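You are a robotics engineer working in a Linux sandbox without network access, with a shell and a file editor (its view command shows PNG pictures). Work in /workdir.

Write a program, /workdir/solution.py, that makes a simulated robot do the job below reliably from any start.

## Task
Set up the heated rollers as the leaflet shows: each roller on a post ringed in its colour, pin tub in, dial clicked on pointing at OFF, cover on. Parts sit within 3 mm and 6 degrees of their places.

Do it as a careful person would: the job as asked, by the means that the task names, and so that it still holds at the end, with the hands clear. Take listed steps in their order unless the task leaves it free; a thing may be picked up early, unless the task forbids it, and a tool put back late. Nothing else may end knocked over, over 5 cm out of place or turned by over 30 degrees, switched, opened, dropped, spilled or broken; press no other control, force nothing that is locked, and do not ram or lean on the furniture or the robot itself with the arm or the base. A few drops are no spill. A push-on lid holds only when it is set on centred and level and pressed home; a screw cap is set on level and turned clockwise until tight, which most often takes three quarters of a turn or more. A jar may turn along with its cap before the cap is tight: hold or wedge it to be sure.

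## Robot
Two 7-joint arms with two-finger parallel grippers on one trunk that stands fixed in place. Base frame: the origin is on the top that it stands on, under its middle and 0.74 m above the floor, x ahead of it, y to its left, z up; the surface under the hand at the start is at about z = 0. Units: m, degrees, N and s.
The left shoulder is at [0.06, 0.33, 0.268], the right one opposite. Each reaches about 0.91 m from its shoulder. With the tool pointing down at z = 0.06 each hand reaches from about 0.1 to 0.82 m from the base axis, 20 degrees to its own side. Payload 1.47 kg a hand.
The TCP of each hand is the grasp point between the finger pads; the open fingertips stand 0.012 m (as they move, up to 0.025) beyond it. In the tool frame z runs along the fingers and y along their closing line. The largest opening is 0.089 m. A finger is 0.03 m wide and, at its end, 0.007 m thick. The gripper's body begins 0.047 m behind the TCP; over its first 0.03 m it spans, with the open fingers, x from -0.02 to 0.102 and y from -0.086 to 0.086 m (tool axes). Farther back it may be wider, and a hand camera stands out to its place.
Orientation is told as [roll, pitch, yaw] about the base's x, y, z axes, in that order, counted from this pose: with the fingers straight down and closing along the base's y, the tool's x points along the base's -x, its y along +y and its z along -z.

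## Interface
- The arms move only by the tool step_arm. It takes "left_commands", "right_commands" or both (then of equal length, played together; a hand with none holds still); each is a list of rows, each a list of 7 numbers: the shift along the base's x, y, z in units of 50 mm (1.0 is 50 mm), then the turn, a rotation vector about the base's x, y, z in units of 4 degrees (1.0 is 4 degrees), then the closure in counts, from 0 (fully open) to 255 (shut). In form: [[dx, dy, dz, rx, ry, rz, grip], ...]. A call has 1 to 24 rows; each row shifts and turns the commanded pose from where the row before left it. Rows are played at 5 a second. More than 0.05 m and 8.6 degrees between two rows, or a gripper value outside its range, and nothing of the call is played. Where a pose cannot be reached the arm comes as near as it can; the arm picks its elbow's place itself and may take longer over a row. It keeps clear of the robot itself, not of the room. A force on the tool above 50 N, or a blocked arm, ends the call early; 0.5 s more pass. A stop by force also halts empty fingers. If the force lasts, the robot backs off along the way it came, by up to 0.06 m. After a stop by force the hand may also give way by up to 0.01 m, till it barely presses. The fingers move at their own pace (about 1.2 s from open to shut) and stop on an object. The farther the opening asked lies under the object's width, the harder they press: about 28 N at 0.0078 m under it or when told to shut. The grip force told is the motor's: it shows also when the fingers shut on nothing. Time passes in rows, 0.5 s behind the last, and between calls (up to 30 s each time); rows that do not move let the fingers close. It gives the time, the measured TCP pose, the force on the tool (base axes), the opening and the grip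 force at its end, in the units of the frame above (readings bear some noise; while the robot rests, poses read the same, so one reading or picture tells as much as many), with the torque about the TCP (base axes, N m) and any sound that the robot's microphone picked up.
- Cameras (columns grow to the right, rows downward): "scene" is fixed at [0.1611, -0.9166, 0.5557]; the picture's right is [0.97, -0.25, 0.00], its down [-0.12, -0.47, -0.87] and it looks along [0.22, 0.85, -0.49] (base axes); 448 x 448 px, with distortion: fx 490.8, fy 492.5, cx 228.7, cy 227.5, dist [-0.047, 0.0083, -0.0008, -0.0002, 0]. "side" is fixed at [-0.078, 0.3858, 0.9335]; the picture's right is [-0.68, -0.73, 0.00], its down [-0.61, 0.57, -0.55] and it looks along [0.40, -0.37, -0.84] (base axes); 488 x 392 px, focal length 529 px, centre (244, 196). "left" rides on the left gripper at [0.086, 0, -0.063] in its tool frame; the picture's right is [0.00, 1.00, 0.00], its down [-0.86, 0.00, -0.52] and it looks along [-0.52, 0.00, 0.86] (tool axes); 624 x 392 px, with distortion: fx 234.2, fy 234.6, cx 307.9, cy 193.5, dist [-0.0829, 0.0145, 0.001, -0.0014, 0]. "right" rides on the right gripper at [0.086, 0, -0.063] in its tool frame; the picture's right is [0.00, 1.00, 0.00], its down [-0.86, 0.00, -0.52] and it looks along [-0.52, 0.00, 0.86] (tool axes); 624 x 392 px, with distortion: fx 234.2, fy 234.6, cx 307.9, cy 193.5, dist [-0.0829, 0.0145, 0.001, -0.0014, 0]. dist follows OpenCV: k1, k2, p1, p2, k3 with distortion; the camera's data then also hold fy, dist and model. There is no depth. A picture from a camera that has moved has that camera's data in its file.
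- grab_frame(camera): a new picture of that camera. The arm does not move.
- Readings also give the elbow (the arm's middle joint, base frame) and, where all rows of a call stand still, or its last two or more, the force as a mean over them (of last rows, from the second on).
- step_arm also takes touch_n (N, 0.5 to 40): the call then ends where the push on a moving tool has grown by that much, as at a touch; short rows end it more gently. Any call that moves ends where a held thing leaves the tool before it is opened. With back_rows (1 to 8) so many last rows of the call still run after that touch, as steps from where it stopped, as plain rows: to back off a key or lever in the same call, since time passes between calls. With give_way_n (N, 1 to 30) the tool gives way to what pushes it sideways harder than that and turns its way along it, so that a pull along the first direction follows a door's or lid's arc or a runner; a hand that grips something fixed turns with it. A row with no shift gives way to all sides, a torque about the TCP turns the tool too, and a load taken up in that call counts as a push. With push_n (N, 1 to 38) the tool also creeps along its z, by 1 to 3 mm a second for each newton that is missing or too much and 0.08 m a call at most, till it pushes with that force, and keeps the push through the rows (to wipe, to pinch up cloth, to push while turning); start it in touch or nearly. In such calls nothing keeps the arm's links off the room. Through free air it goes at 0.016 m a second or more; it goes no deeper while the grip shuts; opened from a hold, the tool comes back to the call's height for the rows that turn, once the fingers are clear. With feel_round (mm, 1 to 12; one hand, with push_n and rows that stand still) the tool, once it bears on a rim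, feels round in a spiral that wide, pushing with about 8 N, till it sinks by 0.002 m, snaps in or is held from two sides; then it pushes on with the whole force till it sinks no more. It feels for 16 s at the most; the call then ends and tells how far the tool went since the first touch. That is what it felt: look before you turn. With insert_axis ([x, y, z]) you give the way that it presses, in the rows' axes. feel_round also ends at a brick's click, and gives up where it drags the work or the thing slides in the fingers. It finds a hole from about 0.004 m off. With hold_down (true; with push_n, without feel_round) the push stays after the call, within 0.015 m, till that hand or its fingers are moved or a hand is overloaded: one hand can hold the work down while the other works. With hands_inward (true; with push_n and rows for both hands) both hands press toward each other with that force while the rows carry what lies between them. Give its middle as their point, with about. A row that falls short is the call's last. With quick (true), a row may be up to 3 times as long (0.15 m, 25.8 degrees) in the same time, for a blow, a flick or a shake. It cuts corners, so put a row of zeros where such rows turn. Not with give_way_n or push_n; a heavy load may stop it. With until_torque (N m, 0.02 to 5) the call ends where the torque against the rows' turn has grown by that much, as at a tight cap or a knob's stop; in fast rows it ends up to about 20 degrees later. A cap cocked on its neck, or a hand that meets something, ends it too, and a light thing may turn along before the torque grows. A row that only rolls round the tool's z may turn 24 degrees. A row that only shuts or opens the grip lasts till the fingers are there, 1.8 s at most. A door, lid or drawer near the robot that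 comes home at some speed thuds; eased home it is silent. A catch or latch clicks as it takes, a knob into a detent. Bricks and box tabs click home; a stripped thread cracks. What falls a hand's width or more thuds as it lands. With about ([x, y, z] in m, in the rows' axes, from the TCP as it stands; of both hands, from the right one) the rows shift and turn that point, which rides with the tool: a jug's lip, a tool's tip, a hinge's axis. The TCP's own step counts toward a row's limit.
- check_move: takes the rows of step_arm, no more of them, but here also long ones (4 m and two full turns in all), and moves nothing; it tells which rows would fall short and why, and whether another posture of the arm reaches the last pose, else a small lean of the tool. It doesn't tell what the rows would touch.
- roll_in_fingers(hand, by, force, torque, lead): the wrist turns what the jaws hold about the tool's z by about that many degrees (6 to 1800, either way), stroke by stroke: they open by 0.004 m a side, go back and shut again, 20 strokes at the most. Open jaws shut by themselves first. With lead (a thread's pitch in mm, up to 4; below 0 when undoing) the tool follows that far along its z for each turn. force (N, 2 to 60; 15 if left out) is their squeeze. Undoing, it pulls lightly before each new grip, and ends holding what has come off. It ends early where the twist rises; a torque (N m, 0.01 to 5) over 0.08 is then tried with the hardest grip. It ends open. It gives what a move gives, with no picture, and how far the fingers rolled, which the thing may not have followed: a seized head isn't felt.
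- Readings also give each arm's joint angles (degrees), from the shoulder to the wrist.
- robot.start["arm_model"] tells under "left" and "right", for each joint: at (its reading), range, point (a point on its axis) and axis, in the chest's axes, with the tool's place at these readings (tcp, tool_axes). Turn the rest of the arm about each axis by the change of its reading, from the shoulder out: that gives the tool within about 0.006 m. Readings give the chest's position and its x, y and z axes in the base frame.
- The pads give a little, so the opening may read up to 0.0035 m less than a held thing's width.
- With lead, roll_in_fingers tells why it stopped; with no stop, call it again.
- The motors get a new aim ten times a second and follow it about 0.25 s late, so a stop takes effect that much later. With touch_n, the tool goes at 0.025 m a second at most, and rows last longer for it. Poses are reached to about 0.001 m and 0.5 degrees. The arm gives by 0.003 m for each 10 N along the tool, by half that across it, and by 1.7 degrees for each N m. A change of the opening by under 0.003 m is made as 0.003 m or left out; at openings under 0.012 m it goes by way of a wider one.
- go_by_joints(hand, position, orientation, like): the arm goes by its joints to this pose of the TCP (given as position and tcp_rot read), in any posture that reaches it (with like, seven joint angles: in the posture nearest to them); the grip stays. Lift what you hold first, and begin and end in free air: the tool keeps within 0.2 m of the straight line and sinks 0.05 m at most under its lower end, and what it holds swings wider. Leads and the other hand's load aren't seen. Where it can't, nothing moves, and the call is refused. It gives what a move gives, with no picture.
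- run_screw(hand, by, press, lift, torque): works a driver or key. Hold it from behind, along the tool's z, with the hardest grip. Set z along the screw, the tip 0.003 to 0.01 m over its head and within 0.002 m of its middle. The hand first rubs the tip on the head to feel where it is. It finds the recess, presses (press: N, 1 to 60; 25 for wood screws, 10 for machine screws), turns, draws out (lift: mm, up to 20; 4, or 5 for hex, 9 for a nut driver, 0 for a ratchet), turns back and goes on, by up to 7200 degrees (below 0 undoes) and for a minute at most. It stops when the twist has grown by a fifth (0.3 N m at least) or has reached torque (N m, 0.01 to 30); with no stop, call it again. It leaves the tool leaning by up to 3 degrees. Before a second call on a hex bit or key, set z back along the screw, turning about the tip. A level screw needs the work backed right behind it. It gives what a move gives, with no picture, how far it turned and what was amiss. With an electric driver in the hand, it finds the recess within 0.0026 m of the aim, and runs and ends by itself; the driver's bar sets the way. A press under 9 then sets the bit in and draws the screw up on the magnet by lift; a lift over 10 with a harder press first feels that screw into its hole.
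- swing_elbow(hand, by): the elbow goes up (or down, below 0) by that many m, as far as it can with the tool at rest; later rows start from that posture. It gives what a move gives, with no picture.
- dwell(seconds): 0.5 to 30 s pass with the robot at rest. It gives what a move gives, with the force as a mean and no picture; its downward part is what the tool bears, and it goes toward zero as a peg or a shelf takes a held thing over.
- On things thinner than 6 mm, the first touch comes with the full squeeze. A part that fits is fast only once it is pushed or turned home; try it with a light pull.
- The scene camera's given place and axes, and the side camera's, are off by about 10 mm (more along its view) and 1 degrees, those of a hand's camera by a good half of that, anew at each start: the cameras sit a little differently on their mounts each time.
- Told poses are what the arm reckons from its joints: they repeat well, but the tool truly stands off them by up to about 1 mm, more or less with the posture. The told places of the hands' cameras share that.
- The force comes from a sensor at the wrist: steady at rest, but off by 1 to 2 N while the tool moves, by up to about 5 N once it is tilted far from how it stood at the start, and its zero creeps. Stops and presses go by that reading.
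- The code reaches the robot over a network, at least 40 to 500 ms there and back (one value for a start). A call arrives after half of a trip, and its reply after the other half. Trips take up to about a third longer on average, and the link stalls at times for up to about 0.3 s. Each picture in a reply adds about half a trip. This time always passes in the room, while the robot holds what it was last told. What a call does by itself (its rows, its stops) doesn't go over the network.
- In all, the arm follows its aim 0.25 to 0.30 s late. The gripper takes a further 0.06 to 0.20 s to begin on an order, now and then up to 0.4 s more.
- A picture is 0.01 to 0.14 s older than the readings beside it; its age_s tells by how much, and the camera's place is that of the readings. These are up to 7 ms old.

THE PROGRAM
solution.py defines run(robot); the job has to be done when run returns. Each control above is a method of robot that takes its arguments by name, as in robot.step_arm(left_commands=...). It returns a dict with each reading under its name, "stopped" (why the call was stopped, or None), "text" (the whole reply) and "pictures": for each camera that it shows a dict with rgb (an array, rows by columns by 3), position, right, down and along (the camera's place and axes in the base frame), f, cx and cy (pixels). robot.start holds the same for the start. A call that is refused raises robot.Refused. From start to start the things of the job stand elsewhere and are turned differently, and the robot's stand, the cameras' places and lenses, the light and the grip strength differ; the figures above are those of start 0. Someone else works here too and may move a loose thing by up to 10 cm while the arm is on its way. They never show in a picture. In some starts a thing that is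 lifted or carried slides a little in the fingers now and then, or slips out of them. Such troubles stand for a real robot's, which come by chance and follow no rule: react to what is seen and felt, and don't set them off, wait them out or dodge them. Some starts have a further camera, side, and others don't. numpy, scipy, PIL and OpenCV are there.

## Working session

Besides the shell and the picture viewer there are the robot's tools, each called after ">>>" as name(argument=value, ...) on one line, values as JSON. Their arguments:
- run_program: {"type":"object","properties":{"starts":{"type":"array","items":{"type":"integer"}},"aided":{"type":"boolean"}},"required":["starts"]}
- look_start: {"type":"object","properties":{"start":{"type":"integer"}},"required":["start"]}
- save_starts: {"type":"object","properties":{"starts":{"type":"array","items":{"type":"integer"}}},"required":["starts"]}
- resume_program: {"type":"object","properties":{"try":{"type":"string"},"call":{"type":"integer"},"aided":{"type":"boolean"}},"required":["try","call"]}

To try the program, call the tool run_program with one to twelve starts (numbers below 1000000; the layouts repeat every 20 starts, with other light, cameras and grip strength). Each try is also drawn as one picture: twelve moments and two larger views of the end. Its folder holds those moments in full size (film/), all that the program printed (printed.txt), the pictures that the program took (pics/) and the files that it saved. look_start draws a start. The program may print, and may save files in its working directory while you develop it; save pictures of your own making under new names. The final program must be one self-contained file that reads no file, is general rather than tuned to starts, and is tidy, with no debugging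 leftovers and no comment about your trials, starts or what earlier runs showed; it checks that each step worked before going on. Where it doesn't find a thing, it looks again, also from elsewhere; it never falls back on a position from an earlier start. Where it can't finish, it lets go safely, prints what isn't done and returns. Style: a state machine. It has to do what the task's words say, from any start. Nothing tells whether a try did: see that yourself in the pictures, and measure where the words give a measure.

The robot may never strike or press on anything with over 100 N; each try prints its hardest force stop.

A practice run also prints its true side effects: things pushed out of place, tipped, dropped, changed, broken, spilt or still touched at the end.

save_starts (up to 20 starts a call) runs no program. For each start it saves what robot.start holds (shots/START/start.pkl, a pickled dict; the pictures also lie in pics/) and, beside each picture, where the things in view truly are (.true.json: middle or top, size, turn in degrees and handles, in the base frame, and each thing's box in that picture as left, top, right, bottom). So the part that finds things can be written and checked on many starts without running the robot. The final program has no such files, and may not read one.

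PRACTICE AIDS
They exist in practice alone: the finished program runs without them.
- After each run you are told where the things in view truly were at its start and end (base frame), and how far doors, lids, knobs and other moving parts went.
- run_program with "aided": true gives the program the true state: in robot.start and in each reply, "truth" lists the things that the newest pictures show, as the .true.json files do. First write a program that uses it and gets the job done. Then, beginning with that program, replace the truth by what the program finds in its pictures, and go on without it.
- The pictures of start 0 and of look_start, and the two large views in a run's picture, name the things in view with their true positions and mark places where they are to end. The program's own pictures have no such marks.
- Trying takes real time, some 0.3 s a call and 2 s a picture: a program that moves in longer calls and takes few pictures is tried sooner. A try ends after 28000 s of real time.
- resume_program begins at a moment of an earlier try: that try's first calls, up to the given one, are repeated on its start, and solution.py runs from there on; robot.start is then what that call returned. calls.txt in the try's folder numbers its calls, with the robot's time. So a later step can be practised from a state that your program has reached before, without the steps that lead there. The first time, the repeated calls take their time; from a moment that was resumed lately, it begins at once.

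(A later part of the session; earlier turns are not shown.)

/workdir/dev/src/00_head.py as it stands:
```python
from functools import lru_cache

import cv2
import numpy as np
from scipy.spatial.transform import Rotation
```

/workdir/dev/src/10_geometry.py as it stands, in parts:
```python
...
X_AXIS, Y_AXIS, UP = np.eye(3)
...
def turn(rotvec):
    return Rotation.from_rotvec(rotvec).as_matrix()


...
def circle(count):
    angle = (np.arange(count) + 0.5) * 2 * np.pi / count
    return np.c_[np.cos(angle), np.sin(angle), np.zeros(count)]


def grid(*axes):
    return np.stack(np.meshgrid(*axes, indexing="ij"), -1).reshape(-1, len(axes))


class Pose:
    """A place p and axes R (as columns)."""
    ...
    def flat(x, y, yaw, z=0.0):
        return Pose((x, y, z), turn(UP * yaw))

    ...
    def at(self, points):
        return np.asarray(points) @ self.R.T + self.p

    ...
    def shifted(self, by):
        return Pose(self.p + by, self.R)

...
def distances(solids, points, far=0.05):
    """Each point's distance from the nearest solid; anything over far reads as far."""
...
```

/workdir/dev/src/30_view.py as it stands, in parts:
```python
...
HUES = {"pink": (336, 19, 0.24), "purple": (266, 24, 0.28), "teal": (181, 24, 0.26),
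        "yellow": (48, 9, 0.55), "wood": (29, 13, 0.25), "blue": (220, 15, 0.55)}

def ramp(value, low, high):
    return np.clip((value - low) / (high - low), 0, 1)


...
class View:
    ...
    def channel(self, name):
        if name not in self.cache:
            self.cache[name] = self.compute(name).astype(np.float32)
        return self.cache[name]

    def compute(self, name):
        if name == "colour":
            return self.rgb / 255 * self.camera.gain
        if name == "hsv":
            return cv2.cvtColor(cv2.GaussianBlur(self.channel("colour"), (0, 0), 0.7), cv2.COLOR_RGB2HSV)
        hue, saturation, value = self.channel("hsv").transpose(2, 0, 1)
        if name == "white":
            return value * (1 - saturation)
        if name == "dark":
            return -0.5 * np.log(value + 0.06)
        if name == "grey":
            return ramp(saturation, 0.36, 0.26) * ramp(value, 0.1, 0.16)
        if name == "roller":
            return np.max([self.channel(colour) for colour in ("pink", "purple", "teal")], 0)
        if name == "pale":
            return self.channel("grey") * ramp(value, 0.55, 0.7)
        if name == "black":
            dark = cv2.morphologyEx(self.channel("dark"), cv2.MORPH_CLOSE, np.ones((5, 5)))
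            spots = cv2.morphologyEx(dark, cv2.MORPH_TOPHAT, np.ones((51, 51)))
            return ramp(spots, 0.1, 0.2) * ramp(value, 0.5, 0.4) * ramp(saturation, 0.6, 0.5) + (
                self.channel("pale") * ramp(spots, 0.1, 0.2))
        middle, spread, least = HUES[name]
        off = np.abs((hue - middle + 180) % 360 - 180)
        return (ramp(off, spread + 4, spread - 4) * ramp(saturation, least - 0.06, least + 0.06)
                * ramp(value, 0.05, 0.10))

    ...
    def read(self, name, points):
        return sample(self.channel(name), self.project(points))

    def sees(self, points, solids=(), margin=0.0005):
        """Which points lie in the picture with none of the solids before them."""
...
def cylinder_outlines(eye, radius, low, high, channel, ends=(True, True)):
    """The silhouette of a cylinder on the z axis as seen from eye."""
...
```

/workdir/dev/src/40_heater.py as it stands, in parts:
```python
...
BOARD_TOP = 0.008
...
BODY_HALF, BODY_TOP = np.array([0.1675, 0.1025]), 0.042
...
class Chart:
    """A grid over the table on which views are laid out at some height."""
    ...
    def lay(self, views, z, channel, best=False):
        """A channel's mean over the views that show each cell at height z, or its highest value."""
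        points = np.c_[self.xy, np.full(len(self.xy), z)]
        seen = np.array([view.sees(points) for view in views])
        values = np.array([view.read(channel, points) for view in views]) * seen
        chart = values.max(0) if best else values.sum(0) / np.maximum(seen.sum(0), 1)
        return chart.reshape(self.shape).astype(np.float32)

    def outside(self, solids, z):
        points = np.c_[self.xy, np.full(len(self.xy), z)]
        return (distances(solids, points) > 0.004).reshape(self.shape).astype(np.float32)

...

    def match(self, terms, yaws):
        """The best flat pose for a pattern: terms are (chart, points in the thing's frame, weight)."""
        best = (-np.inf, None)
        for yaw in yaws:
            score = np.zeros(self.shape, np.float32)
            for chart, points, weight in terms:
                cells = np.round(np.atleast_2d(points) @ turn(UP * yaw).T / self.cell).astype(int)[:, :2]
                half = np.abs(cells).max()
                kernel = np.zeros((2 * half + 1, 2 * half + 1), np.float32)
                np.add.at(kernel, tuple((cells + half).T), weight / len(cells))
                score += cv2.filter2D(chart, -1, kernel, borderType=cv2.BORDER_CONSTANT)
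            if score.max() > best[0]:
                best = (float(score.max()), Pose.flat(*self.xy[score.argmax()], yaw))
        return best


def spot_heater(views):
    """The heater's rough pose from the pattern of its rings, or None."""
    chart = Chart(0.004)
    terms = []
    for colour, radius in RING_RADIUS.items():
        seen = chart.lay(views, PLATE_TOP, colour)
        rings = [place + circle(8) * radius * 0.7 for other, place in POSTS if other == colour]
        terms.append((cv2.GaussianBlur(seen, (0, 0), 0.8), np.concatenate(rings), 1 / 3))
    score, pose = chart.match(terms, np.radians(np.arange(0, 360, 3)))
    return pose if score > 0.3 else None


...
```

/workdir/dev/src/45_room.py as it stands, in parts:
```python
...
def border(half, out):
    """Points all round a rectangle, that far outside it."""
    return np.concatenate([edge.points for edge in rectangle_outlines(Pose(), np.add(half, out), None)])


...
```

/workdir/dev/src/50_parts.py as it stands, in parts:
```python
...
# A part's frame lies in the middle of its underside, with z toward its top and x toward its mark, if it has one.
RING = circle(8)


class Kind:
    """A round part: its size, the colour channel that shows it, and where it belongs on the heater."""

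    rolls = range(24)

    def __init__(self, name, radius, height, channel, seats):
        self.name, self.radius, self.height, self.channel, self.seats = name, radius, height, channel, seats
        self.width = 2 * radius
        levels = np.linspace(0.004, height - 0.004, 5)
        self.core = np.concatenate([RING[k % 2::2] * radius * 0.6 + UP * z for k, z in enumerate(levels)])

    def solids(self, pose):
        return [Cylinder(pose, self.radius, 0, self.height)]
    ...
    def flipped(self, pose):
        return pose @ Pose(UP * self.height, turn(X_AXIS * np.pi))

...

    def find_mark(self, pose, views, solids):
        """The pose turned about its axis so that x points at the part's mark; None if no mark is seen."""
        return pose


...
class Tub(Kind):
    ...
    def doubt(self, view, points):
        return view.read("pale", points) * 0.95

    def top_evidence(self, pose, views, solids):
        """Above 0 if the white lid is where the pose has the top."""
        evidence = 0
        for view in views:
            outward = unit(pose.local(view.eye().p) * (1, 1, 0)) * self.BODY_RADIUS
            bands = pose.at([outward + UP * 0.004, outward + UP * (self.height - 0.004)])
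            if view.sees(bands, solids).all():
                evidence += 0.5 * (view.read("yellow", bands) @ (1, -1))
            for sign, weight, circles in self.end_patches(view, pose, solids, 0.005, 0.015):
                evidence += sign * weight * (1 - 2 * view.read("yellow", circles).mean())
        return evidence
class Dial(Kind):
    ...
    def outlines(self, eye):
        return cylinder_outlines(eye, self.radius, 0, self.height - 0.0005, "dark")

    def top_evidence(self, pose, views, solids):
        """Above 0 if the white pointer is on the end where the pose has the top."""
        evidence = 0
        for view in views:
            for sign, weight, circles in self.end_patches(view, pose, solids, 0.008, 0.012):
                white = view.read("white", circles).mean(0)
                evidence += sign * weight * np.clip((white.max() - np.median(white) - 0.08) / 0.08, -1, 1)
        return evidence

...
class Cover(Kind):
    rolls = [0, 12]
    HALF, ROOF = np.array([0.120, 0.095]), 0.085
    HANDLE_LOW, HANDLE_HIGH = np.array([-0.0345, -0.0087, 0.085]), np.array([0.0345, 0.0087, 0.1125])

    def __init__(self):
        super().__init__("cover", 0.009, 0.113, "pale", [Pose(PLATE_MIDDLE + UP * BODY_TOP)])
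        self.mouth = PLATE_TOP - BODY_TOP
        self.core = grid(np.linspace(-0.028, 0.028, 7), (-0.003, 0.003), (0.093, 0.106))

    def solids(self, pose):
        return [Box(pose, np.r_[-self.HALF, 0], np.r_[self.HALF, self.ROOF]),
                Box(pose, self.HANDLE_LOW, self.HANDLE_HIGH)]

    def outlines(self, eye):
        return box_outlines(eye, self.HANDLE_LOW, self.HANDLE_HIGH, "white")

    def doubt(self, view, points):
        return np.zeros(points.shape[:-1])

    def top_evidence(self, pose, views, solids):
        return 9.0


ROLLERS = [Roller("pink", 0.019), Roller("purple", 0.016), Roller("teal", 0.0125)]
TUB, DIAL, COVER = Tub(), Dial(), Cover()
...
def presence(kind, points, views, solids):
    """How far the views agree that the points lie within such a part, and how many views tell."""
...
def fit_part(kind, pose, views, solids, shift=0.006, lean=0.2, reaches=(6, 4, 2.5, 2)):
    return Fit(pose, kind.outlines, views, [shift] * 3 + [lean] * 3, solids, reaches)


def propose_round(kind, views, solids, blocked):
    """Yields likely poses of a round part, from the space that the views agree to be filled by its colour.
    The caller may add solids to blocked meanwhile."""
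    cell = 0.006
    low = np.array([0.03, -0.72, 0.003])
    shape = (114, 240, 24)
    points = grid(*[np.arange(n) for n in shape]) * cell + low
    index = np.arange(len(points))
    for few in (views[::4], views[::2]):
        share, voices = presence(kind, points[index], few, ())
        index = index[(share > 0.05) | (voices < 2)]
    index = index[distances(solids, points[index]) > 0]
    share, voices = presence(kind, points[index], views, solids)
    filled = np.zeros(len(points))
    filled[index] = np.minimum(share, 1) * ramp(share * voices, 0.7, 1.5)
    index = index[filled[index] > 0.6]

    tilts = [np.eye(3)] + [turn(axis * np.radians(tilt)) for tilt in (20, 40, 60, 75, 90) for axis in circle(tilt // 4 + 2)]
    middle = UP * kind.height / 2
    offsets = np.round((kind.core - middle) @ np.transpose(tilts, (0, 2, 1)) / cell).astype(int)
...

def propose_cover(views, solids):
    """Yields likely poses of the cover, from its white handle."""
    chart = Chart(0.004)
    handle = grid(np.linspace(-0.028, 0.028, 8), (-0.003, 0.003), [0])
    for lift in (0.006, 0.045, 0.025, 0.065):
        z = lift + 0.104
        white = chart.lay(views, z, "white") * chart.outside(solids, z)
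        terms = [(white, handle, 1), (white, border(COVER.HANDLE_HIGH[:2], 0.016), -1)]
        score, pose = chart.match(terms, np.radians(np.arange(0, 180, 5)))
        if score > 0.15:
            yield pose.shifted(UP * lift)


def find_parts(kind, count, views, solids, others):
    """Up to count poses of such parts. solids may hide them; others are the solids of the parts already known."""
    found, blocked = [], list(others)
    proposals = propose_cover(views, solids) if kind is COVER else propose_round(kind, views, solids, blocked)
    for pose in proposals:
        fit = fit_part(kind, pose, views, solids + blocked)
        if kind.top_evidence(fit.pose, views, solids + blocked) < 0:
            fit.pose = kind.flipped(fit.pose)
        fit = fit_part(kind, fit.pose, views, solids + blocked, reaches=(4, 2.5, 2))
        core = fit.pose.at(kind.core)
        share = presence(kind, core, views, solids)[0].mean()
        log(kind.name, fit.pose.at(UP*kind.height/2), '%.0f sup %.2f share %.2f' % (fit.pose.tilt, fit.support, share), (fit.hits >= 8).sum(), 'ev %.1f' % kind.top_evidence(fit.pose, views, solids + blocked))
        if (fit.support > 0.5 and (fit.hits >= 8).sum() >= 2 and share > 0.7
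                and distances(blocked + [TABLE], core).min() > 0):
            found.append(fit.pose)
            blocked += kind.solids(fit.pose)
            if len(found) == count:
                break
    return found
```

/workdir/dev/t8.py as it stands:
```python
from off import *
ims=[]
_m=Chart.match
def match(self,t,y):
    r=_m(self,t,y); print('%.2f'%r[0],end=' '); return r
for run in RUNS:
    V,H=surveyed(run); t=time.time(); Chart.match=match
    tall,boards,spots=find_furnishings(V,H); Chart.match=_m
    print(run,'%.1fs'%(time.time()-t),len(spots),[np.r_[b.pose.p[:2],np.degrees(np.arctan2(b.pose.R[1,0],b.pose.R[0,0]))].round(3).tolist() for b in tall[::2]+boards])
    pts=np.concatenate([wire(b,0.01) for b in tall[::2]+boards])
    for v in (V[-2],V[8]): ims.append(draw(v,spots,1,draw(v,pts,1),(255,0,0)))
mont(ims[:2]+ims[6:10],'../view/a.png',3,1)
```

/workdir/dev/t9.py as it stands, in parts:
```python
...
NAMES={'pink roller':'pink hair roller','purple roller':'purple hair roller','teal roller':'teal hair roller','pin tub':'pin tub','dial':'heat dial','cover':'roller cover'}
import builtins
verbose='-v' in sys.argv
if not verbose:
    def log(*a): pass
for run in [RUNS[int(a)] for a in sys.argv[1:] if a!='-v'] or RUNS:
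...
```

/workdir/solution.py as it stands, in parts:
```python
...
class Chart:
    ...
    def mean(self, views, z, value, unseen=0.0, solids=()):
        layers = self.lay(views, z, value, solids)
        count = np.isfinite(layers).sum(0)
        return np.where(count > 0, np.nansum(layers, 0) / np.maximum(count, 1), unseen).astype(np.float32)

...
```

```bash
cd /workdir/dev; python3 - <<'EOF'
s=open('src/30_view.py').read()
s=s.replace('"yellow": (48, 9, 0.55)','"yellow": (45, 10, 0.60)')
a=s.index('        if name == "black":'); b=s.index('        middle, spread, least = HUES[name]')
s=s[:a]+'''        if name == "black":
            dark = cv2.morphologyEx(self.channel("dark"), cv2.MORPH_CLOSE, np.ones((5, 5)))
            return ramp(cv2.morphologyEx(dark, cv2.MORPH_TOPHAT, np.ones((51, 51))), 0.1, 0.25)
        if name == "spark":
            return cv2.morphologyEx(self.channel("white"), cv2.MORPH_TOPHAT, np.ones((7, 7)))
'''+s[b:]
open('src/30_view.py','w').write(s)

s=open('src/40_heater.py').read()
a=s.index('    def match(self'); b=s.index('def spot_heater')
s=s[:a]+'''    def matches(self, terms, yaws, allowed=1):
        """Yields scores and flat poses for a pattern, the best first.
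        terms are (chart, points in the thing's frame, weight)."""
        scores = np.zeros((len(yaws),) + self.shape, np.float32)
        for score, yaw in zip(scores, yaws):
            for chart, points, weight in terms:
                cells = np.round(points @ turn(UP * yaw).T / self.cell).astype(int)[:, :2]
                half = np.abs(cells).max()
                kernel = np.zeros((2 * half + 1, 2 * half + 1), np.float32)
                np.add.at(kernel, tuple((cells + half).T), weight / len(cells))
                score += cv2.filter2D(chart, -1, kernel, borderType=cv2.BORDER_CONSTANT)
        best, best_yaw = (scores.max(0) * allowed).ravel(), scores.argmax(0).ravel()
        while True:
            i = best.argmax()
            yield float(best[i]), Pose.flat(*self.xy[i], yaws[best_yaw[i]])
            best[np.linalg.norm(self.xy - self.xy[i], axis=1) < 0.025] = 0

    def match(self, terms, yaws):
        return next(self.matches(terms, yaws))


'''+s[b:]
open('src/40_heater.py','w').write(s)

s=open('src/50_parts.py').read()
s=s.replace('''    def find_mark(self, pose, views, solids):
        """The pose turned''','''    def top_pattern(self, chart, views, level):
        """The chart terms that show such a part standing on this level, if its colour alone won't do."""
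        return []

    def confirm(self, pose, views, solids):
        return presence(self, pose.at(self.core), views, solids)[0].mean() > 0.7

    def find_mark(self, pose, views, solids):
        """The pose turned''')
s=s.replace('''        return view.read("pale", points) * 0.95
''','''        return view.read("pale", points) * 0.95

    def top_pattern(self, chart, views, level):
        white = chart.lay(views, level + self.height, "white")
        yellow = chart.lay(views, level + 0.01, "yellow", best=True)
        return [(white, np.r_[RING * 0.008, circle(16) * 0.019], 1), (white, circle(24) * 0.036, -1),
                (yellow, circle(16) * 0.018, 0.3)]

    def confirm(self, pose, views, solids):
        foot = pose.at(circle(24) * 0.02 + UP * 0.006)
        return np.max([view.read("yellow", foot) * view.sees(foot, solids) for view in views], 0).mean() > 0.15
''')
s=s.replace('''        return cylinder_outlines(eye, self.radius, 0, self.height - 0.0005, "dark")
''','''        return cylinder_outlines(eye, self.radius, 0, self.height - 0.0005, "dark")

    def top_pattern(self, chart, views, level):
        dark, spark = (chart.lay(views, level + self.height, name) for name in ("dark", "spark"))
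        return [(dark, np.r_[RING * 0.006, circle(16) * 0.012], 1), (dark, circle(24) * 0.028, -1),
                (spark, circle(16) * 0.009, 3), (spark, circle(24) * 0.022, -3)]

    def confirm(self, pose, views, solids):
        return super().confirm(pose, views, solids) and self.top_evidence(pose, views, solids) > 0
''')
s=s.replace('''        return np.zeros(points.shape[:-1])

    def top_evidence''','''        return np.zeros(points.shape[:-1])

    def top_pattern(self, chart, views, level):
        white = chart.lay(views, level + 0.104, "white")
        return [(white, self.core, 1), (white, border(self.HANDLE_HIGH[:2], 0.016), -1)]

    def top_evidence''')
s=s.replace("    rolls = range(24)\n","    rolls, yaws = range(24), [0]\n").replace("    rolls = [0, 12]\n","    rolls, yaws = [0, 12], np.radians(np.arange(0, 180, 6))\n")
a=s.index('def propose_cover'); b=s.index('def find_parts')
s=s[:a]+'''def propose_standing(kind, views, solids):
    """Yields likely poses of a part that stands on the table, a board or the heater, from the look of its top."""
    chart = Chart(0.003)
    proposals = []
    for level in (BOARD_TOP * 0.7, BODY_TOP + 0.002):
        terms = kind.top_pattern(chart, views, level)
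        if terms:
            allowed = chart.outside(solids + [BACK_WALL], level + 0.013)
            proposals += [(score, pose.shifted(UP * level))
                          for score, pose in islice(chart.matches(terms, kind.yaws, allowed), 4) if score > 0.12]
    yield from (pose for _, pose in sorted(proposals, key=lambda proposal: -proposal[0]))


'''+s[b:]
a=s.index('    proposals = propose_cover(views'); b=s.index('            found.append(fit.pose)')
s=s[:a]+'''    proposals = propose_standing(kind, views, solids)
    if kind is not COVER:
        proposals = chain(proposals, propose_round(kind, views, solids, blocked))
    for pose in proposals:
        around = solids + blocked
        pose = fit_part(kind, pose, views, around, lean=0.05, reaches=(7, 5, 3)).pose
        if kind.top_evidence(pose, views, around) < 0:
            pose = kind.flipped(pose)
        fit = fit_part(kind, pose, views, around, reaches=(4, 3, 2, 2))
        core = fit.pose.at(kind.core)
        log(kind.name, fit.pose.at(UP*kind.height/2), '%.0f sup %.2f' % (fit.pose.tilt, fit.support), (fit.hits >= 8).sum(), 'ev %.1f' % kind.top_evidence(fit.pose, views, around), kind.confirm(fit.pose, views, solids))
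        if (fit.support > 0.45 and (fit.hits >= 8).sum() >= 2 and kind.confirm(fit.pose, views, solids)
                and distances(blocked + [TABLE], core).min() > 0):
'''+s[b:]
s=s.replace("def propose_round(","def propose_anyhow(").replace("propose_round(kind","propose_anyhow(kind")
open('src/50_parts.py','w').write(s)
s=open('src/00_head.py').read()
s=s.replace("from functools import lru_cache\n","from functools import lru_cache\nfrom itertools import chain, islice\n")
open('src/00_head.py','w').write(s)
EOF
sed -i 's/Chart.match=match/pass/; s/Chart.match=_m/pass/' t8.py
(python3 t9.py 0 1 2 3 > /tmp/a.txt 2>&1 &  python3 t9.py 4 5 6 > /tmp/b.txt 2>&1; wait); cat /tmp/a.txt /tmp/b.txt
```

```text
pink roller [0.499  0.2931 0.0173] 89 sup 0.89 10 ev 0.3 True
pink roller [0.1887 0.2824 0.0183] 91 sup 0.87 9 ev 0.3 True
pink roller [0.3211 0.1835 0.0406] 0 sup 0.89 15 ev 4.3 True
purple roller [0.257  0.2354 0.041 ] 1 sup 0.95 13 ev 2.9 True
purple roller [0.1663 0.0905 0.0336] 0 sup 0.97 16 ev 5.5 True
purple roller [0.4217 0.1034 0.0398] 1 sup 0.96 13 ev 4.5 True
purple roller [0.3916 0.2429 0.0403] 0 sup 0.84 13 ev 2.9 True
teal roller [0.355  0.0843 0.0407] 1 sup 0.92 16 ev 6.0 True
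teal roller [0.3986 0.1796 0.0401] 0 sup 0.93 16 ev 2.5 True
teal roller [0.3232 0.3027 0.0407] 0 sup 0.83 10 ev 2.9 True
teal roller [0.3096 0.2537 0.0407] 0 sup 0.85 11 ev 3.0 True
pin tub [ 0.2422 -0.3953  0.0323] 0 sup 0.67 15 ev 10.0 True
dial [ 0.343  -0.885   0.0146] 0 sup 0.00 0 ev 0.0 False
dial [ 0.418  -0.888   0.0146] 0 sup 0.00 0 ev 0.0 False
dial [ 0.3321 -0.8086  0.0521] 1 sup 0.12 0 ev 0.0 False
dial [-0.0088 -0.8745  0.0477] 4 sup 0.35 1 ev 0.0 False
dial [ 0.292  -0.882   0.0146] 0 sup 0.00 0 ev 0.0 False
dial [ 0.37   -0.885   0.0146] 0 sup 0.00 0 ev 0.0 False
dial [-0.0136  0.4878  0.0588] 4 sup 0.30 1 ev 0.0 False
dial [-0.0048 -0.8593  0.0486] 19 sup 0.43 2 ev 0.0 False
dial [ 0.4621 -0.2024  0.0062] 146 sup 0.32 6 ev 1.6 True
dial [ 0.4633 -0.1944  0.0091] 139 sup 0.33 6 ev 0.8 True
dial [ 0.4644 -0.183   0.0087] 142 sup 0.36 6 ev 1.2 True
dial [ 0.4607 -0.2163  0.0058] 148 sup 0.35 6 ev 1.6 True
dial [0.3708 0.3408 0.0008] 172 sup 0.17 1 ev 0.7 True
dial [ 0.2346 -0.554   0.0159] 3 sup 0.76 9 ev 1.4 True
cover [0.0025 0.8327 0.0523] 3 sup 0.50 1 ev 9.0 True
cover [ 0.3036 -0.8435  0.0571] 12 sup 0.91 1 ev 9.0 False
cover [0.0125 0.7621 0.095 ] 4 sup 0.18 0 ev 9.0 True
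cover [ 0.685  -0.876   0.0621] 0 sup 0.00 0 ev 9.0 True
cover [ 0.685  -0.798   0.1005] 0 sup 0.00 0 ev 9.0 True
cover [0.023  0.7349 0.099 ] 3 sup 0.20 0 ev 9.0 True
cover [-0.0114  0.7789  0.0919] 15 sup 0.24 1 ev 9.0 True
cover [0.2564 0.8501 0.062 ] 1 sup 0.36 0 ev 9.0 True
005_start4 pink 3/3 2.7/-0(ev0.3) 1.6/1(ev0.3) 2.2/0 11s | purp 4/4 2.0/1 1.0/0 2.6/1 2.6/0 17s | teal 4/4 2.1/1 2.5/0 2.3/0 2.1/0 13s | pin  1/1 2.1/0 7s | dial 1/1 2.1/3 yaw0.2 32s | cove 0/1  3s
pink roller [0.374  0.1643 0.0426] 0 sup 0.96 13 ev 4.2 True
pink roller [0.4215 0.2999 0.0431] 0 sup 0.93 10 ev 3.0 True
pink roller [0.1909 0.3282 0.0209] 89 sup 0.82 8 ev 0.3 True
purple roller [0.1365 0.1495 0.0349] 0 sup 0.93 13 ev 4.2 True
purple roller [0.2458 0.2459 0.0429] 1 sup 0.91 12 ev 3.5 True
purple roller [0.4914 0.116  0.016 ] 91 sup 0.84 15 ev 0.6 True
purple roller [0.4903 0.2321 0.0167] 90 sup 0.79 12 ev 0.3 True
teal roller [0.314  0.09   0.0423] 0 sup 0.95 17 ev 6.3 True
teal roller [0.3138 0.2216 0.0431] 1 sup 0.89 16 ev 3.4 True
teal roller [0.422  0.1683 0.0426] 1 sup 0.95 14 ev 4.0 True
teal roller [0.3062 0.2724 0.0433] 0 sup 0.95 8 ev 3.1 True
pin tub [ 0.2457 -0.3799  0.0332] 0 sup 0.75 14 ev 8.9 True
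dial [ 0.2752 -0.8568  0.0497] 9 sup 0.55 1 ev 0.0 False
dial [ 0.3066 -0.8167  0.0533] 4 sup 0.42 0 ev 0.0 False
dial [ 0.331  -0.885   0.0146] 0 sup 0.00 0 ev 0.0 False
dial [ 0.3886 -0.8037  0.0101] 1 sup 0.17 0 ev 0.0 False
dial [ 0.3272 -0.7764  0.0493] 1 sup 0.17 0 ev 0.0 False
dial [ 0.3954 -0.7594  0.0562] 2 sup 0.50 0 ev 0.0 False
dial [ 0.256  -0.885   0.0146] 0 sup 0.00 0 ev 0.0 False
dial [ 0.4115 -0.7845  0.019 ] 2 sup 0.50 0 ev 0.0 False
dial [ 0.4508 -0.145   0.0095] 5 sup 0.02 0 ev 0.0 False
dial [ 0.4729 -0.119   0.0235] 176 sup 0.09 1 ev 4.0 True
dial [ 0.476  -0.0994  0.0304] 173 sup 0.14 1 ev 2.0 True
dial [0.2777 0.3419 0.0167] 9 sup 0.29 2 ev 1.1 True
dial [ 0.4959 -0.1307  0.0002] 159 sup 0.17 0 ev 2.2 True
dial [ 0.4751 -0.1075  0.0254] 178 sup 0.09 1 ev 3.4 True
dial [0.2836 0.3424 0.0157] 12 sup 0.27 2 ev 1.4 True
dial [ 0.4954 -0.104  -0.0026] 168 sup 0.09 0 ev 3.3 True
dial [ 0.4966 -0.1151 -0.0035] 171 sup 0.15 0 ev 3.3 True
cover [ 0.685  -0.759   0.0621] 0 sup 0.00 0 ev 9.0 True
cover [ 0.685  -0.729   0.1005] 0 sup 0.00 0 ev 9.0 True
cover [ 0.5743 -0.7209  0.1062] 3 sup 0.07 0 ev 9.0 True
cover [ 0.6117 -0.7445  0.0683] 3 sup 0.06 0 ev 9.0 True
cover [0.631  0.765  0.0621] 0 sup 0.00 0 ev 9.0 True
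cover [0.604  0.726  0.1005] 0 sup 0.00 0 ev 9.0 False
cover [0.5278 0.8627 0.062 ] 1 sup 0.05 0 ev 9.0 False
cover [0.481  0.816  0.1005] 0 sup 0.00 0 ev 9.0 False
004_start5 pink 3/3 0.7/0 1.2/0 2.6/-0(ev0.3) 6s | purp 4/4 1.2/0 1.4/1 1.2/2(ev0.6) 1.0/0(ev0.3) 6s | teal 4/4 0.3/0 1.2/1 0.7/1 1.5/0 6s | pin  1/1 1.3/0 2s | dial 0/1  23s | cove 0/1  4s
pink roller [0.3493 0.3493 0.042 ] 0 sup 0.98 8 ev 3.1 True
pink roller [0.2085 0.3501 0.0426] 0 sup 0.84 10 ev 2.8 True
pink roller [0.3173 0.2195 0.0418] 0 sup 0.81 14 ev 3.1 True
purple roller [0.1046 0.152  0.0339] 0 sup 0.98 14 ev 4.9 True
purple roller [0.2083 0.2842 0.0423] 1 sup 0.96 14 ev 3.4 True
purple roller [0.3372 0.1576 0.0417] 1 sup 0.93 17 ev 5.4 True
purple roller [0.4471 0.2913 0.0159] 90 sup 0.86 15 ev 0.2 True
teal roller [0.2564 0.1416 0.0414] 0 sup 0.98 15 ev 6.1 True
teal roller [0.2894 0.3871 0.0405] 15 sup 0.87 9 ev 1.9 True
teal roller [0.2783 0.3081 0.0421] 1 sup 0.93 13 ev 3.1 True
teal roller [0.3723 0.2186 0.0418] 1 sup 0.97 14 ev 4.4 True
pin tub [ 0.1729 -0.3815  0.0331] 0 sup 0.71 12 ev 6.7 True
dial [ 0.5041 -0.8799  0.0073] 13 sup 0.26 1 ev 0.0 False
dial [ 0.4986 -0.788   0.0475] 14 sup 0.26 1 ev 0.0 False
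dial [ 0.505  -0.8469  0.0129] 14 sup 0.26 1 ev 0.0 False
dial [ 0.1224 -0.8642  0.0506] 3 sup 0.12 0 ev 0.0 False
dial [ 0.4954 -0.8315  0.0458] 16 sup 0.29 1 ev 0.0 False
dial [ 0.481  -0.7498  0.0076] 8 sup 0.46 1 ev 0.0 False
dial [ 0.1704 -0.4547  0.0167] 2 sup 0.95 9 ev 2.4 True
cover [ 0.4083 -0.7196  0.0655] 3 sup 0.29 0 ev 9.0 False
cover [ 0.379  -0.69    0.1005] 0 sup 0.00 0 ev 9.0 True
cover [ 0.6751 -0.7369  0.0604] 2 sup 0.08 0 ev 9.0 True
cover [ 0.652  -0.711   0.1005] 0 sup 0.00 0 ev 9.0 True
cover [0.628  0.768  0.0621] 0 sup 0.00 0 ev 9.0 True
cover [ 0.676  -0.696   0.1005] 0 sup 0.00 0 ev 9.0 True
cover [0.598  0.726  0.1005] 0 sup 0.00 0 ev 9.0 True
cover [0.1397 0.8873 0.0621] 4 sup 0.09 0 ev 9.0 True
004_start14 pink 3/3 0.4/0 0.8/0 0.6/0 6s | purp 4/4 1.1/0 0.5/1 0.7/1 0.3/1(ev0.2) 6s | teal 4/4 0.9/0 0.7/1 0.4/1 0.7/1 6s | pin  1/1 1.5/0 2s | dial 1/1 1.4/2 yaw-2.8 3s | cove 0/1  4s
```

```bash
cd /workdir/dev; python3 - <<'EOF'
s=open('src/50_parts.py').read()
a=s.index('    cell = 0.006\n'); b=s.index('    index = index[distances(solids, points[index]) > 0]')
s=s[:a]+'''    cell, shape = 0.006, (108, 228, 24)
    points = grid(*[np.arange(n) for n in shape]) * cell + np.r_[WORK_LOW, cell / 2]
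    coarse = points.reshape(shape + (3,))[1::3, 1::3, 1::3]
    share, voices = presence(kind, coarse.reshape(-1, 3), views, ())
    likely = binary_dilation(((share > 0.3) & (share * voices > 0.7)).reshape(coarse.shape[:3]), np.ones((3, 3, 3)))
    index = np.flatnonzero(np.kron(likely, np.ones((3, 3, 3), bool)))
'''+s[b:]
s=s.replace('''    chart = Chart(0.003)
    proposals = []
''','''    chart = Chart(0.003, WORK_LOW - 0.05, WORK_HIGH + 0.05)
    proposals = []
''')
s=s.replace('''            allowed = chart.outside(solids + [BACK_WALL], level + 0.013)
''','''            allowed = chart.outside(solids, level + 0.013) * chart.well_seen(views, level + kind.height)
''')
s=s.replace("RING = circle(8)\n","RING = circle(8)\nWORK_LOW, WORK_HIGH = np.array([0.03, -0.68]), np.array([0.68, 0.68])\n")
open('src/50_parts.py','w').write(s)
s=open('src/40_heater.py').read()
s=s.replace('''    def outside(self''','''    def well_seen(self, views, z):
        points = np.c_[self.xy, np.full(len(self.xy), z)]
        seen = np.uint8(np.sum([view.sees(points) for view in views], 0) >= 2).reshape(self.shape)
        width = int(0.1 / self.cell)
        return cv2.erode(seen, np.ones((width, width), np.uint8), borderValue=0)

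    def outside(self''')
open('src/40_heater.py','w').write(s)
s=open('src/00_head.py').read()
s=s.replace("from scipy.spatial","from scipy.ndimage import binary_dilation\nfrom scipy.spatial")
open('src/00_head.py','w').write(s)
s=open('t9.py').read()
s=s.replace("    def log(*a): pass","    import off; off.log=lambda *a:None")
s=s.replace("import builtins","import off; off.log=lambda *a:(print(*a) if a[0] in('dial','cover') else None)")
open('t9.py','w').write(s)
EOF
export OMP_NUM_THREADS=1 OPENBLAS_NUM_THREADS=1; (python3 t9.py 0 1 2 3 > /tmp/a.txt 2>&1 &  python3 t9.py 4 5 6 > /tmp/b.txt 2>&1; wait); cat /tmp/a.txt /tmp/b.txt
```

```text
004_start0 pink 3/3 0.6/0 0.7/1 1.0/0 4s | purp 4/4 0.9/1 1.0/0 0.5/1 1.3/2(ev0.3) 4s | teal 4/4 0.7/0 1.1/0 1.2/1 0.6/0 4s | pin  1/1 1.3/0 2s | dial 1/1 2.3/3 yaw-6.1 2s | cove 1/1 2.4/3 yaw0.5 2s
005_start1 pink 3/3 1.3/1 1.4/0 1.7/0 4s | purp 4/4 1.0/1 1.2/0 1.5/0 1.8/0 5s | teal 4/4 1.7/1 1.6/1 1.6/0 0.8/-0 4s | pin  1/1 2.0/0 2s | dial 1/1 2.3/4 yaw-3.9 5s | cove 1/1 3.1/2 yaw0.4 2s
004_start2 pink 3/3 1.2/0 3.3/2(ev0.3) 2.8/0 4s | purp 4/4 2.2/1 3.7/1(ev0.0) 3.6/0 1.8/0 5s | teal 4/4 2.9/1 2.5/0 3.0/0 0.5/0 5s | pin  1/1 1.8/1 2s | dial 1/1 2.5/3 yaw-1.2 2s | cove 1/1 2.4/3 yaw-0.1 3s
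005_start3 pink 3/3 0.3/-1(ev0.0) 0.7/1 1.1/0 4s | purp 4/4 0.6/0 0.6/1 0.8/1 1.0/0 4s | teal 4/4 0.7/1 0.3/1 0.7/0 1.3/1 4s | pin  1/1 2.2/0 2s | dial 1/1 2.1/3 yaw4.2 2s | cove 1/1 3.0/2 yaw-0.3 2s
005_start4 pink 3/3 1.6/1(ev0.3) 2.7/-0(ev0.3) 2.2/0 4s | purp 4/4 2.0/1 1.0/0 2.6/1 2.6/0 4s | teal 4/4 2.1/1 2.5/0 2.3/0 2.1/0 4s | pin  1/1 2.1/0 2s | dial 1/1 2.1/3 yaw0.3 4s | cove 1/1 3.7/4 yaw0.8 2s
004_start5 pink 3/3 0.7/0 1.2/0 2.8/0(ev0.3) 4s | purp 4/4 1.2/0 1.4/1 1.2/2(ev0.6) 1.0/1(ev0.3) 4s | teal 4/4 0.3/0 1.2/1 0.7/1 1.5/0 4s | pin  1/1 1.3/0 2s | dial 0/1  27s | cove 1/1 3.0/3 yaw0.8 2s
004_start14 pink 3/3 0.4/0 0.8/0 0.7/0 4s | purp 4/4 0.5/1 1.1/0 0.5/1(ev0.2) 0.7/1 5s | teal 4/4 0.9/0 0.7/1 0.4/1 0.7/1 4s | pin  1/1 1.5/0 2s | dial 1/1 1.4/3 yaw-2.4 2s | cove 1/1 2.1/2 yaw0.1 2s
```

```bash
cd /workdir/dev; wc -l src/*.py *.py; cat src/00_head.py src/10_geometry.py src/20_gripper.py
```

```text
    8 src/00_head.py
  156 src/10_geometry.py
   59 src/20_gripper.py
  286 src/30_view.py
  130 src/40_heater.py
   72 src/45_room.py
  277 src/50_parts.py
  253 src/60_arm.py
   35 base.py
    4 build.py
   32 debug.py
   41 dims.py
   32 go.py
   36 kin.py
   12 mont.py
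   89 off.py
   26 probe_survey.py
   14 t1.py
   12 t10.py
   35 t2.py
   10 t3.py
   20 t4.py
   23 t5.py
   23 t6.py
    5 t7.py
   12 t8.py
   20 t9.py
   26 vis0.py
 1748 total
from functools import lru_cache
from itertools import chain, islice

import cv2
import numpy as np
from scipy.ndimage import binary_dilation
from scipy.spatial.transform import Rotation

# ---------------------------------------------------------------- geometry

X_AXIS, Y_AXIS, UP = np.eye(3)


def unit(v):
    v = np.asarray(v, float)
    return v / np.maximum(np.linalg.norm(v, axis=-1, keepdims=True), 1e-12)


def turn(rotvec):
    return Rotation.from_rotvec(rotvec).as_matrix()


def turn_between(a, b):
    """The shortest rotation that takes the unit vector a to b."""
    axis = np.cross(a, b)
    angle = np.arctan2(np.linalg.norm(axis), a @ b)
    if np.linalg.norm(axis) < 1e-9:
        axis = np.cross(a, np.eye(3)[np.argmin(np.abs(a))])
    return turn(unit(axis) * angle)


def degrees_between(a, b):
    return float(np.degrees(np.arccos(np.clip(unit(a) @ unit(b), -1, 1))))


def circle(count):
    angle = (np.arange(count) + 0.5) * 2 * np.pi / count
    return np.c_[np.cos(angle), np.sin(angle), np.zeros(count)]


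def grid(*axes):
    return np.stack(np.meshgrid(*axes, indexing="ij"), -1).reshape(-1, len(axes))


class Pose:
    """A place p and axes R (as columns)."""

    def __init__(self, p=(0, 0, 0), R=np.eye(3)):
        self.p = np.array(p, float)
        self.R = np.array(R, float)

    @staticmethod
    def flat(x, y, yaw, z=0.0):
        return Pose((x, y, z), turn(UP * yaw))

    def __matmul__(self, other):
        return Pose(self.at(other.p), self.R @ other.R)

    def at(self, points):
        return np.asarray(points) @ self.R.T + self.p

    def local(self, points):
        return (np.asarray(points) - self.p) @ self.R

    def inverse(self):
        return Pose(-self.p @ self.R, self.R.T)

    def shifted(self, by):
        return Pose(self.p + by, self.R)

    def nudged(self, step):
        """Shifted by step[:3] and turned about its own place by step[3:]."""
        return Pose(self.p + step[:3], turn(step[3:6]) @ self.R)

    def step_to(self, other):
        return np.r_[other.p - self.p, Rotation.from_matrix(other.R @ self.R.T).as_rotvec()]

    @property
    def axis(self):
        return self.R[:, 2]

    @property
    def tilt(self):
        return degrees_between(self.axis, UP)


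def outside_distance(excess):
    """Signed distance of a box-like solid from the excess over each of its half sizes."""
    return np.linalg.norm(np.maximum(excess, 0), axis=-1) + np.minimum(excess.max(-1), 0)


class Box:
    def __init__(self, frame, low, high):
        self.half = (np.array(high) - low) / 2
        self.pose = frame @ Pose((np.array(high) + low) / 2)
        self.radius = np.linalg.norm(self.half)

    def distance(self, points):
        return outside_distance(np.abs(self.pose.local(points)) - self.half)

    def corners(self):
        return self.pose.at(grid(*[(-h, h) for h in self.half]))

    def skin(self, spacing):
        counts = np.ceil(2 * self.half / spacing).astype(int) + 1
        points = grid(*[np.linspace(-h, h, n) for h, n in zip(self.half, counts)])
        return self.pose.at(points[(np.abs(points) > self.half - 1e-9).any(1)])


class Cylinder:
    """Stands along its frame's z axis, from low to high."""

    def __init__(self, frame, radius, low, high):
        self.half = np.array([radius, (high - low) / 2])
        self.pose = frame @ Pose(UP * (high + low) / 2)
        self.radius = np.linalg.norm(self.half)

    def distance(self, points):
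        q = self.pose.local(points)
        return outside_distance(np.stack([np.hypot(q[..., 0], q[..., 1]), np.abs(q[..., 2])], -1) - self.half)

    def corners(self):
        rim = circle(20) * self.half[0]
        return self.pose.at(np.r_[rim - UP * self.half[1], rim + UP * self.half[1]])

    def skin(self, spacing):
        rim = circle(int(2 * np.pi * self.half[0] / spacing) + 4) * self.half[0]
        levels = np.linspace(-self.half[1], self.half[1], int(2 * self.half[1] / spacing) + 2)
        return self.pose.at(np.concatenate([rim + UP * z for z in levels] + [np.outer(levels[[0, -1]], UP)]))


def rod(start, end, radius):
    length = np.linalg.norm(end - start)
    return Cylinder(Pose(start, turn_between(UP, (end - start) / length)), radius, 0, length)


def distances(solids, points, far=0.05):
    """Each point's distance from the nearest solid; anything over far reads as far."""
    flat = points.reshape(-1, 3)
    nearest = np.full(len(flat), far)
    if len(flat):
        low, high = flat.min(0), flat.max(0)
        squares = (flat ** 2).sum(1)
        for solid in solids:
            centre, reach = solid.pose.p, solid.radius + far
            if np.linalg.norm(centre - np.clip(centre, low, high)) < reach:
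                near = np.flatnonzero(squares - 2 * flat @ centre < reach ** 2 - centre @ centre)
                nearest[near] = np.minimum(nearest[near], solid.distance(flat[near]))
    return nearest.reshape(points.shape[:-1])


def solve_robust(misfit, start, prior, scale, rounds=4):
    """Gauss-Newton that ignores misfits far over scale; prior(x) gives misfits in standard deviations."""
    x = np.array(start, float)
    for _ in range(rounds):
        r, s = misfit(x), prior(x)
        steps = np.eye(len(x)) * 1e-5
        J = np.stack([misfit(x + d) - r for d in steps], 1) / 1e-5
        S = np.stack([prior(x + d) - s for d in steps], 1) / 1e-5
        w = 1 / (1 + (r / scale) ** 2) ** 2
        x -= np.linalg.solve(J.T @ (J * w[:, None]) + S.T @ S, J.T @ (w * r) + S.T @ s)
    return x


# ---------------------------------------------------------------- the gripper's shape

FULL_OPENING = 0.089
TOOL_DOWN = np.diag([-1.0, 1.0, -1.0])
KNUCKLE_LENGTH = 0.055


def knuckle_angle(opening):
    return np.arcsin((opening / 2 - 0.009) / KNUCKLE_LENGTH)


def tip_reach(opening):
    """How far the fingertips stand beyond the TCP."""
    return KNUCKLE_LENGTH * np.cos(knuckle_angle(opening)) - 0.030


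def link_bar(start, end, half_width, half_thickness):
    start, end = np.r_[0, start], np.r_[0, end]
    frame = Pose(start, turn_between(UP, unit(end - start)))
    low = np.array([-half_width, -half_thickness, -0.003])
    return Box(frame, low, -low + UP * np.linalg.norm(end - start))


def finger_solids(opening):
    """Both fingers with their links, in the tool frame."""
    y, tip = opening / 2, tip_reach(opening)
    swing = knuckle_angle(opening) + np.radians(40)
    hub = np.array([0.035, -0.091])
    bulge = hub + 0.047 * np.array([np.sin(swing), np.cos(swing)])
    inner, outer = np.array([y + 0.011, tip - 0.046]), np.array([y + 0.026, tip - 0.061])
    one = [Box(Pose(), (-0.016, y, tip - 0.040), (0.016, y + 0.007, tip)),
           Box(Pose(), (-0.008, y + 0.007, tip - 0.045), (0.008, y + 0.0135, tip - 0.009)),
           link_bar(inner, (0.020, -0.076), 0.015, 0.008),
           link_bar(inner, outer, 0.007, 0.008),
           link_bar(outer, bulge, 0.006, 0.006),
           link_bar(bulge, hub, 0.006, 0.006)]
    other_side = Pose(R=turn(UP * np.pi))
    return one + [Box(other_side @ box.pose, -box.half, box.half) for box in one]


PALM_SOLIDS = [Box(Pose(), (-0.016, -0.038, -0.062), (0.016, 0.038, -0.047)),
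               Box(Pose(), (-0.022, -0.052, -0.085), (0.022, 0.052, -0.062)),
               Box(Pose(), (-0.032, -0.052, -0.110), (0.032, 0.052, -0.085))]
WRIST_SOLIDS = [Cylinder(Pose(), 0.043, -0.180, -0.110),
                Box(Pose(), (-0.062, -0.016, -0.135), (-0.030, 0.016, -0.085)),
                Box(Pose(), (0.070, -0.014, -0.082), (0.104, 0.014, -0.047)),
                rod(np.array([0.086, 0, -0.068]), np.array([0.030, 0, -0.135]), 0.007)]


@lru_cache(maxsize=None)
def gripper_skin(opening_mm):
    """Points on the hand, in the tool frame."""
    fingers = finger_solids(opening_mm / 1000)
    tips = [box.skin(0.0055) for box in fingers[0:2] + fingers[6:8]]
    rest = [solid.skin(0.016) for solid in fingers[2:6] + fingers[8:] + PALM_SOLIDS + WRIST_SOLIDS]
    points = np.concatenate(tips + rest)
    return points[distances(PALM_SOLIDS + WRIST_SOLIDS, points) > -0.002]
```

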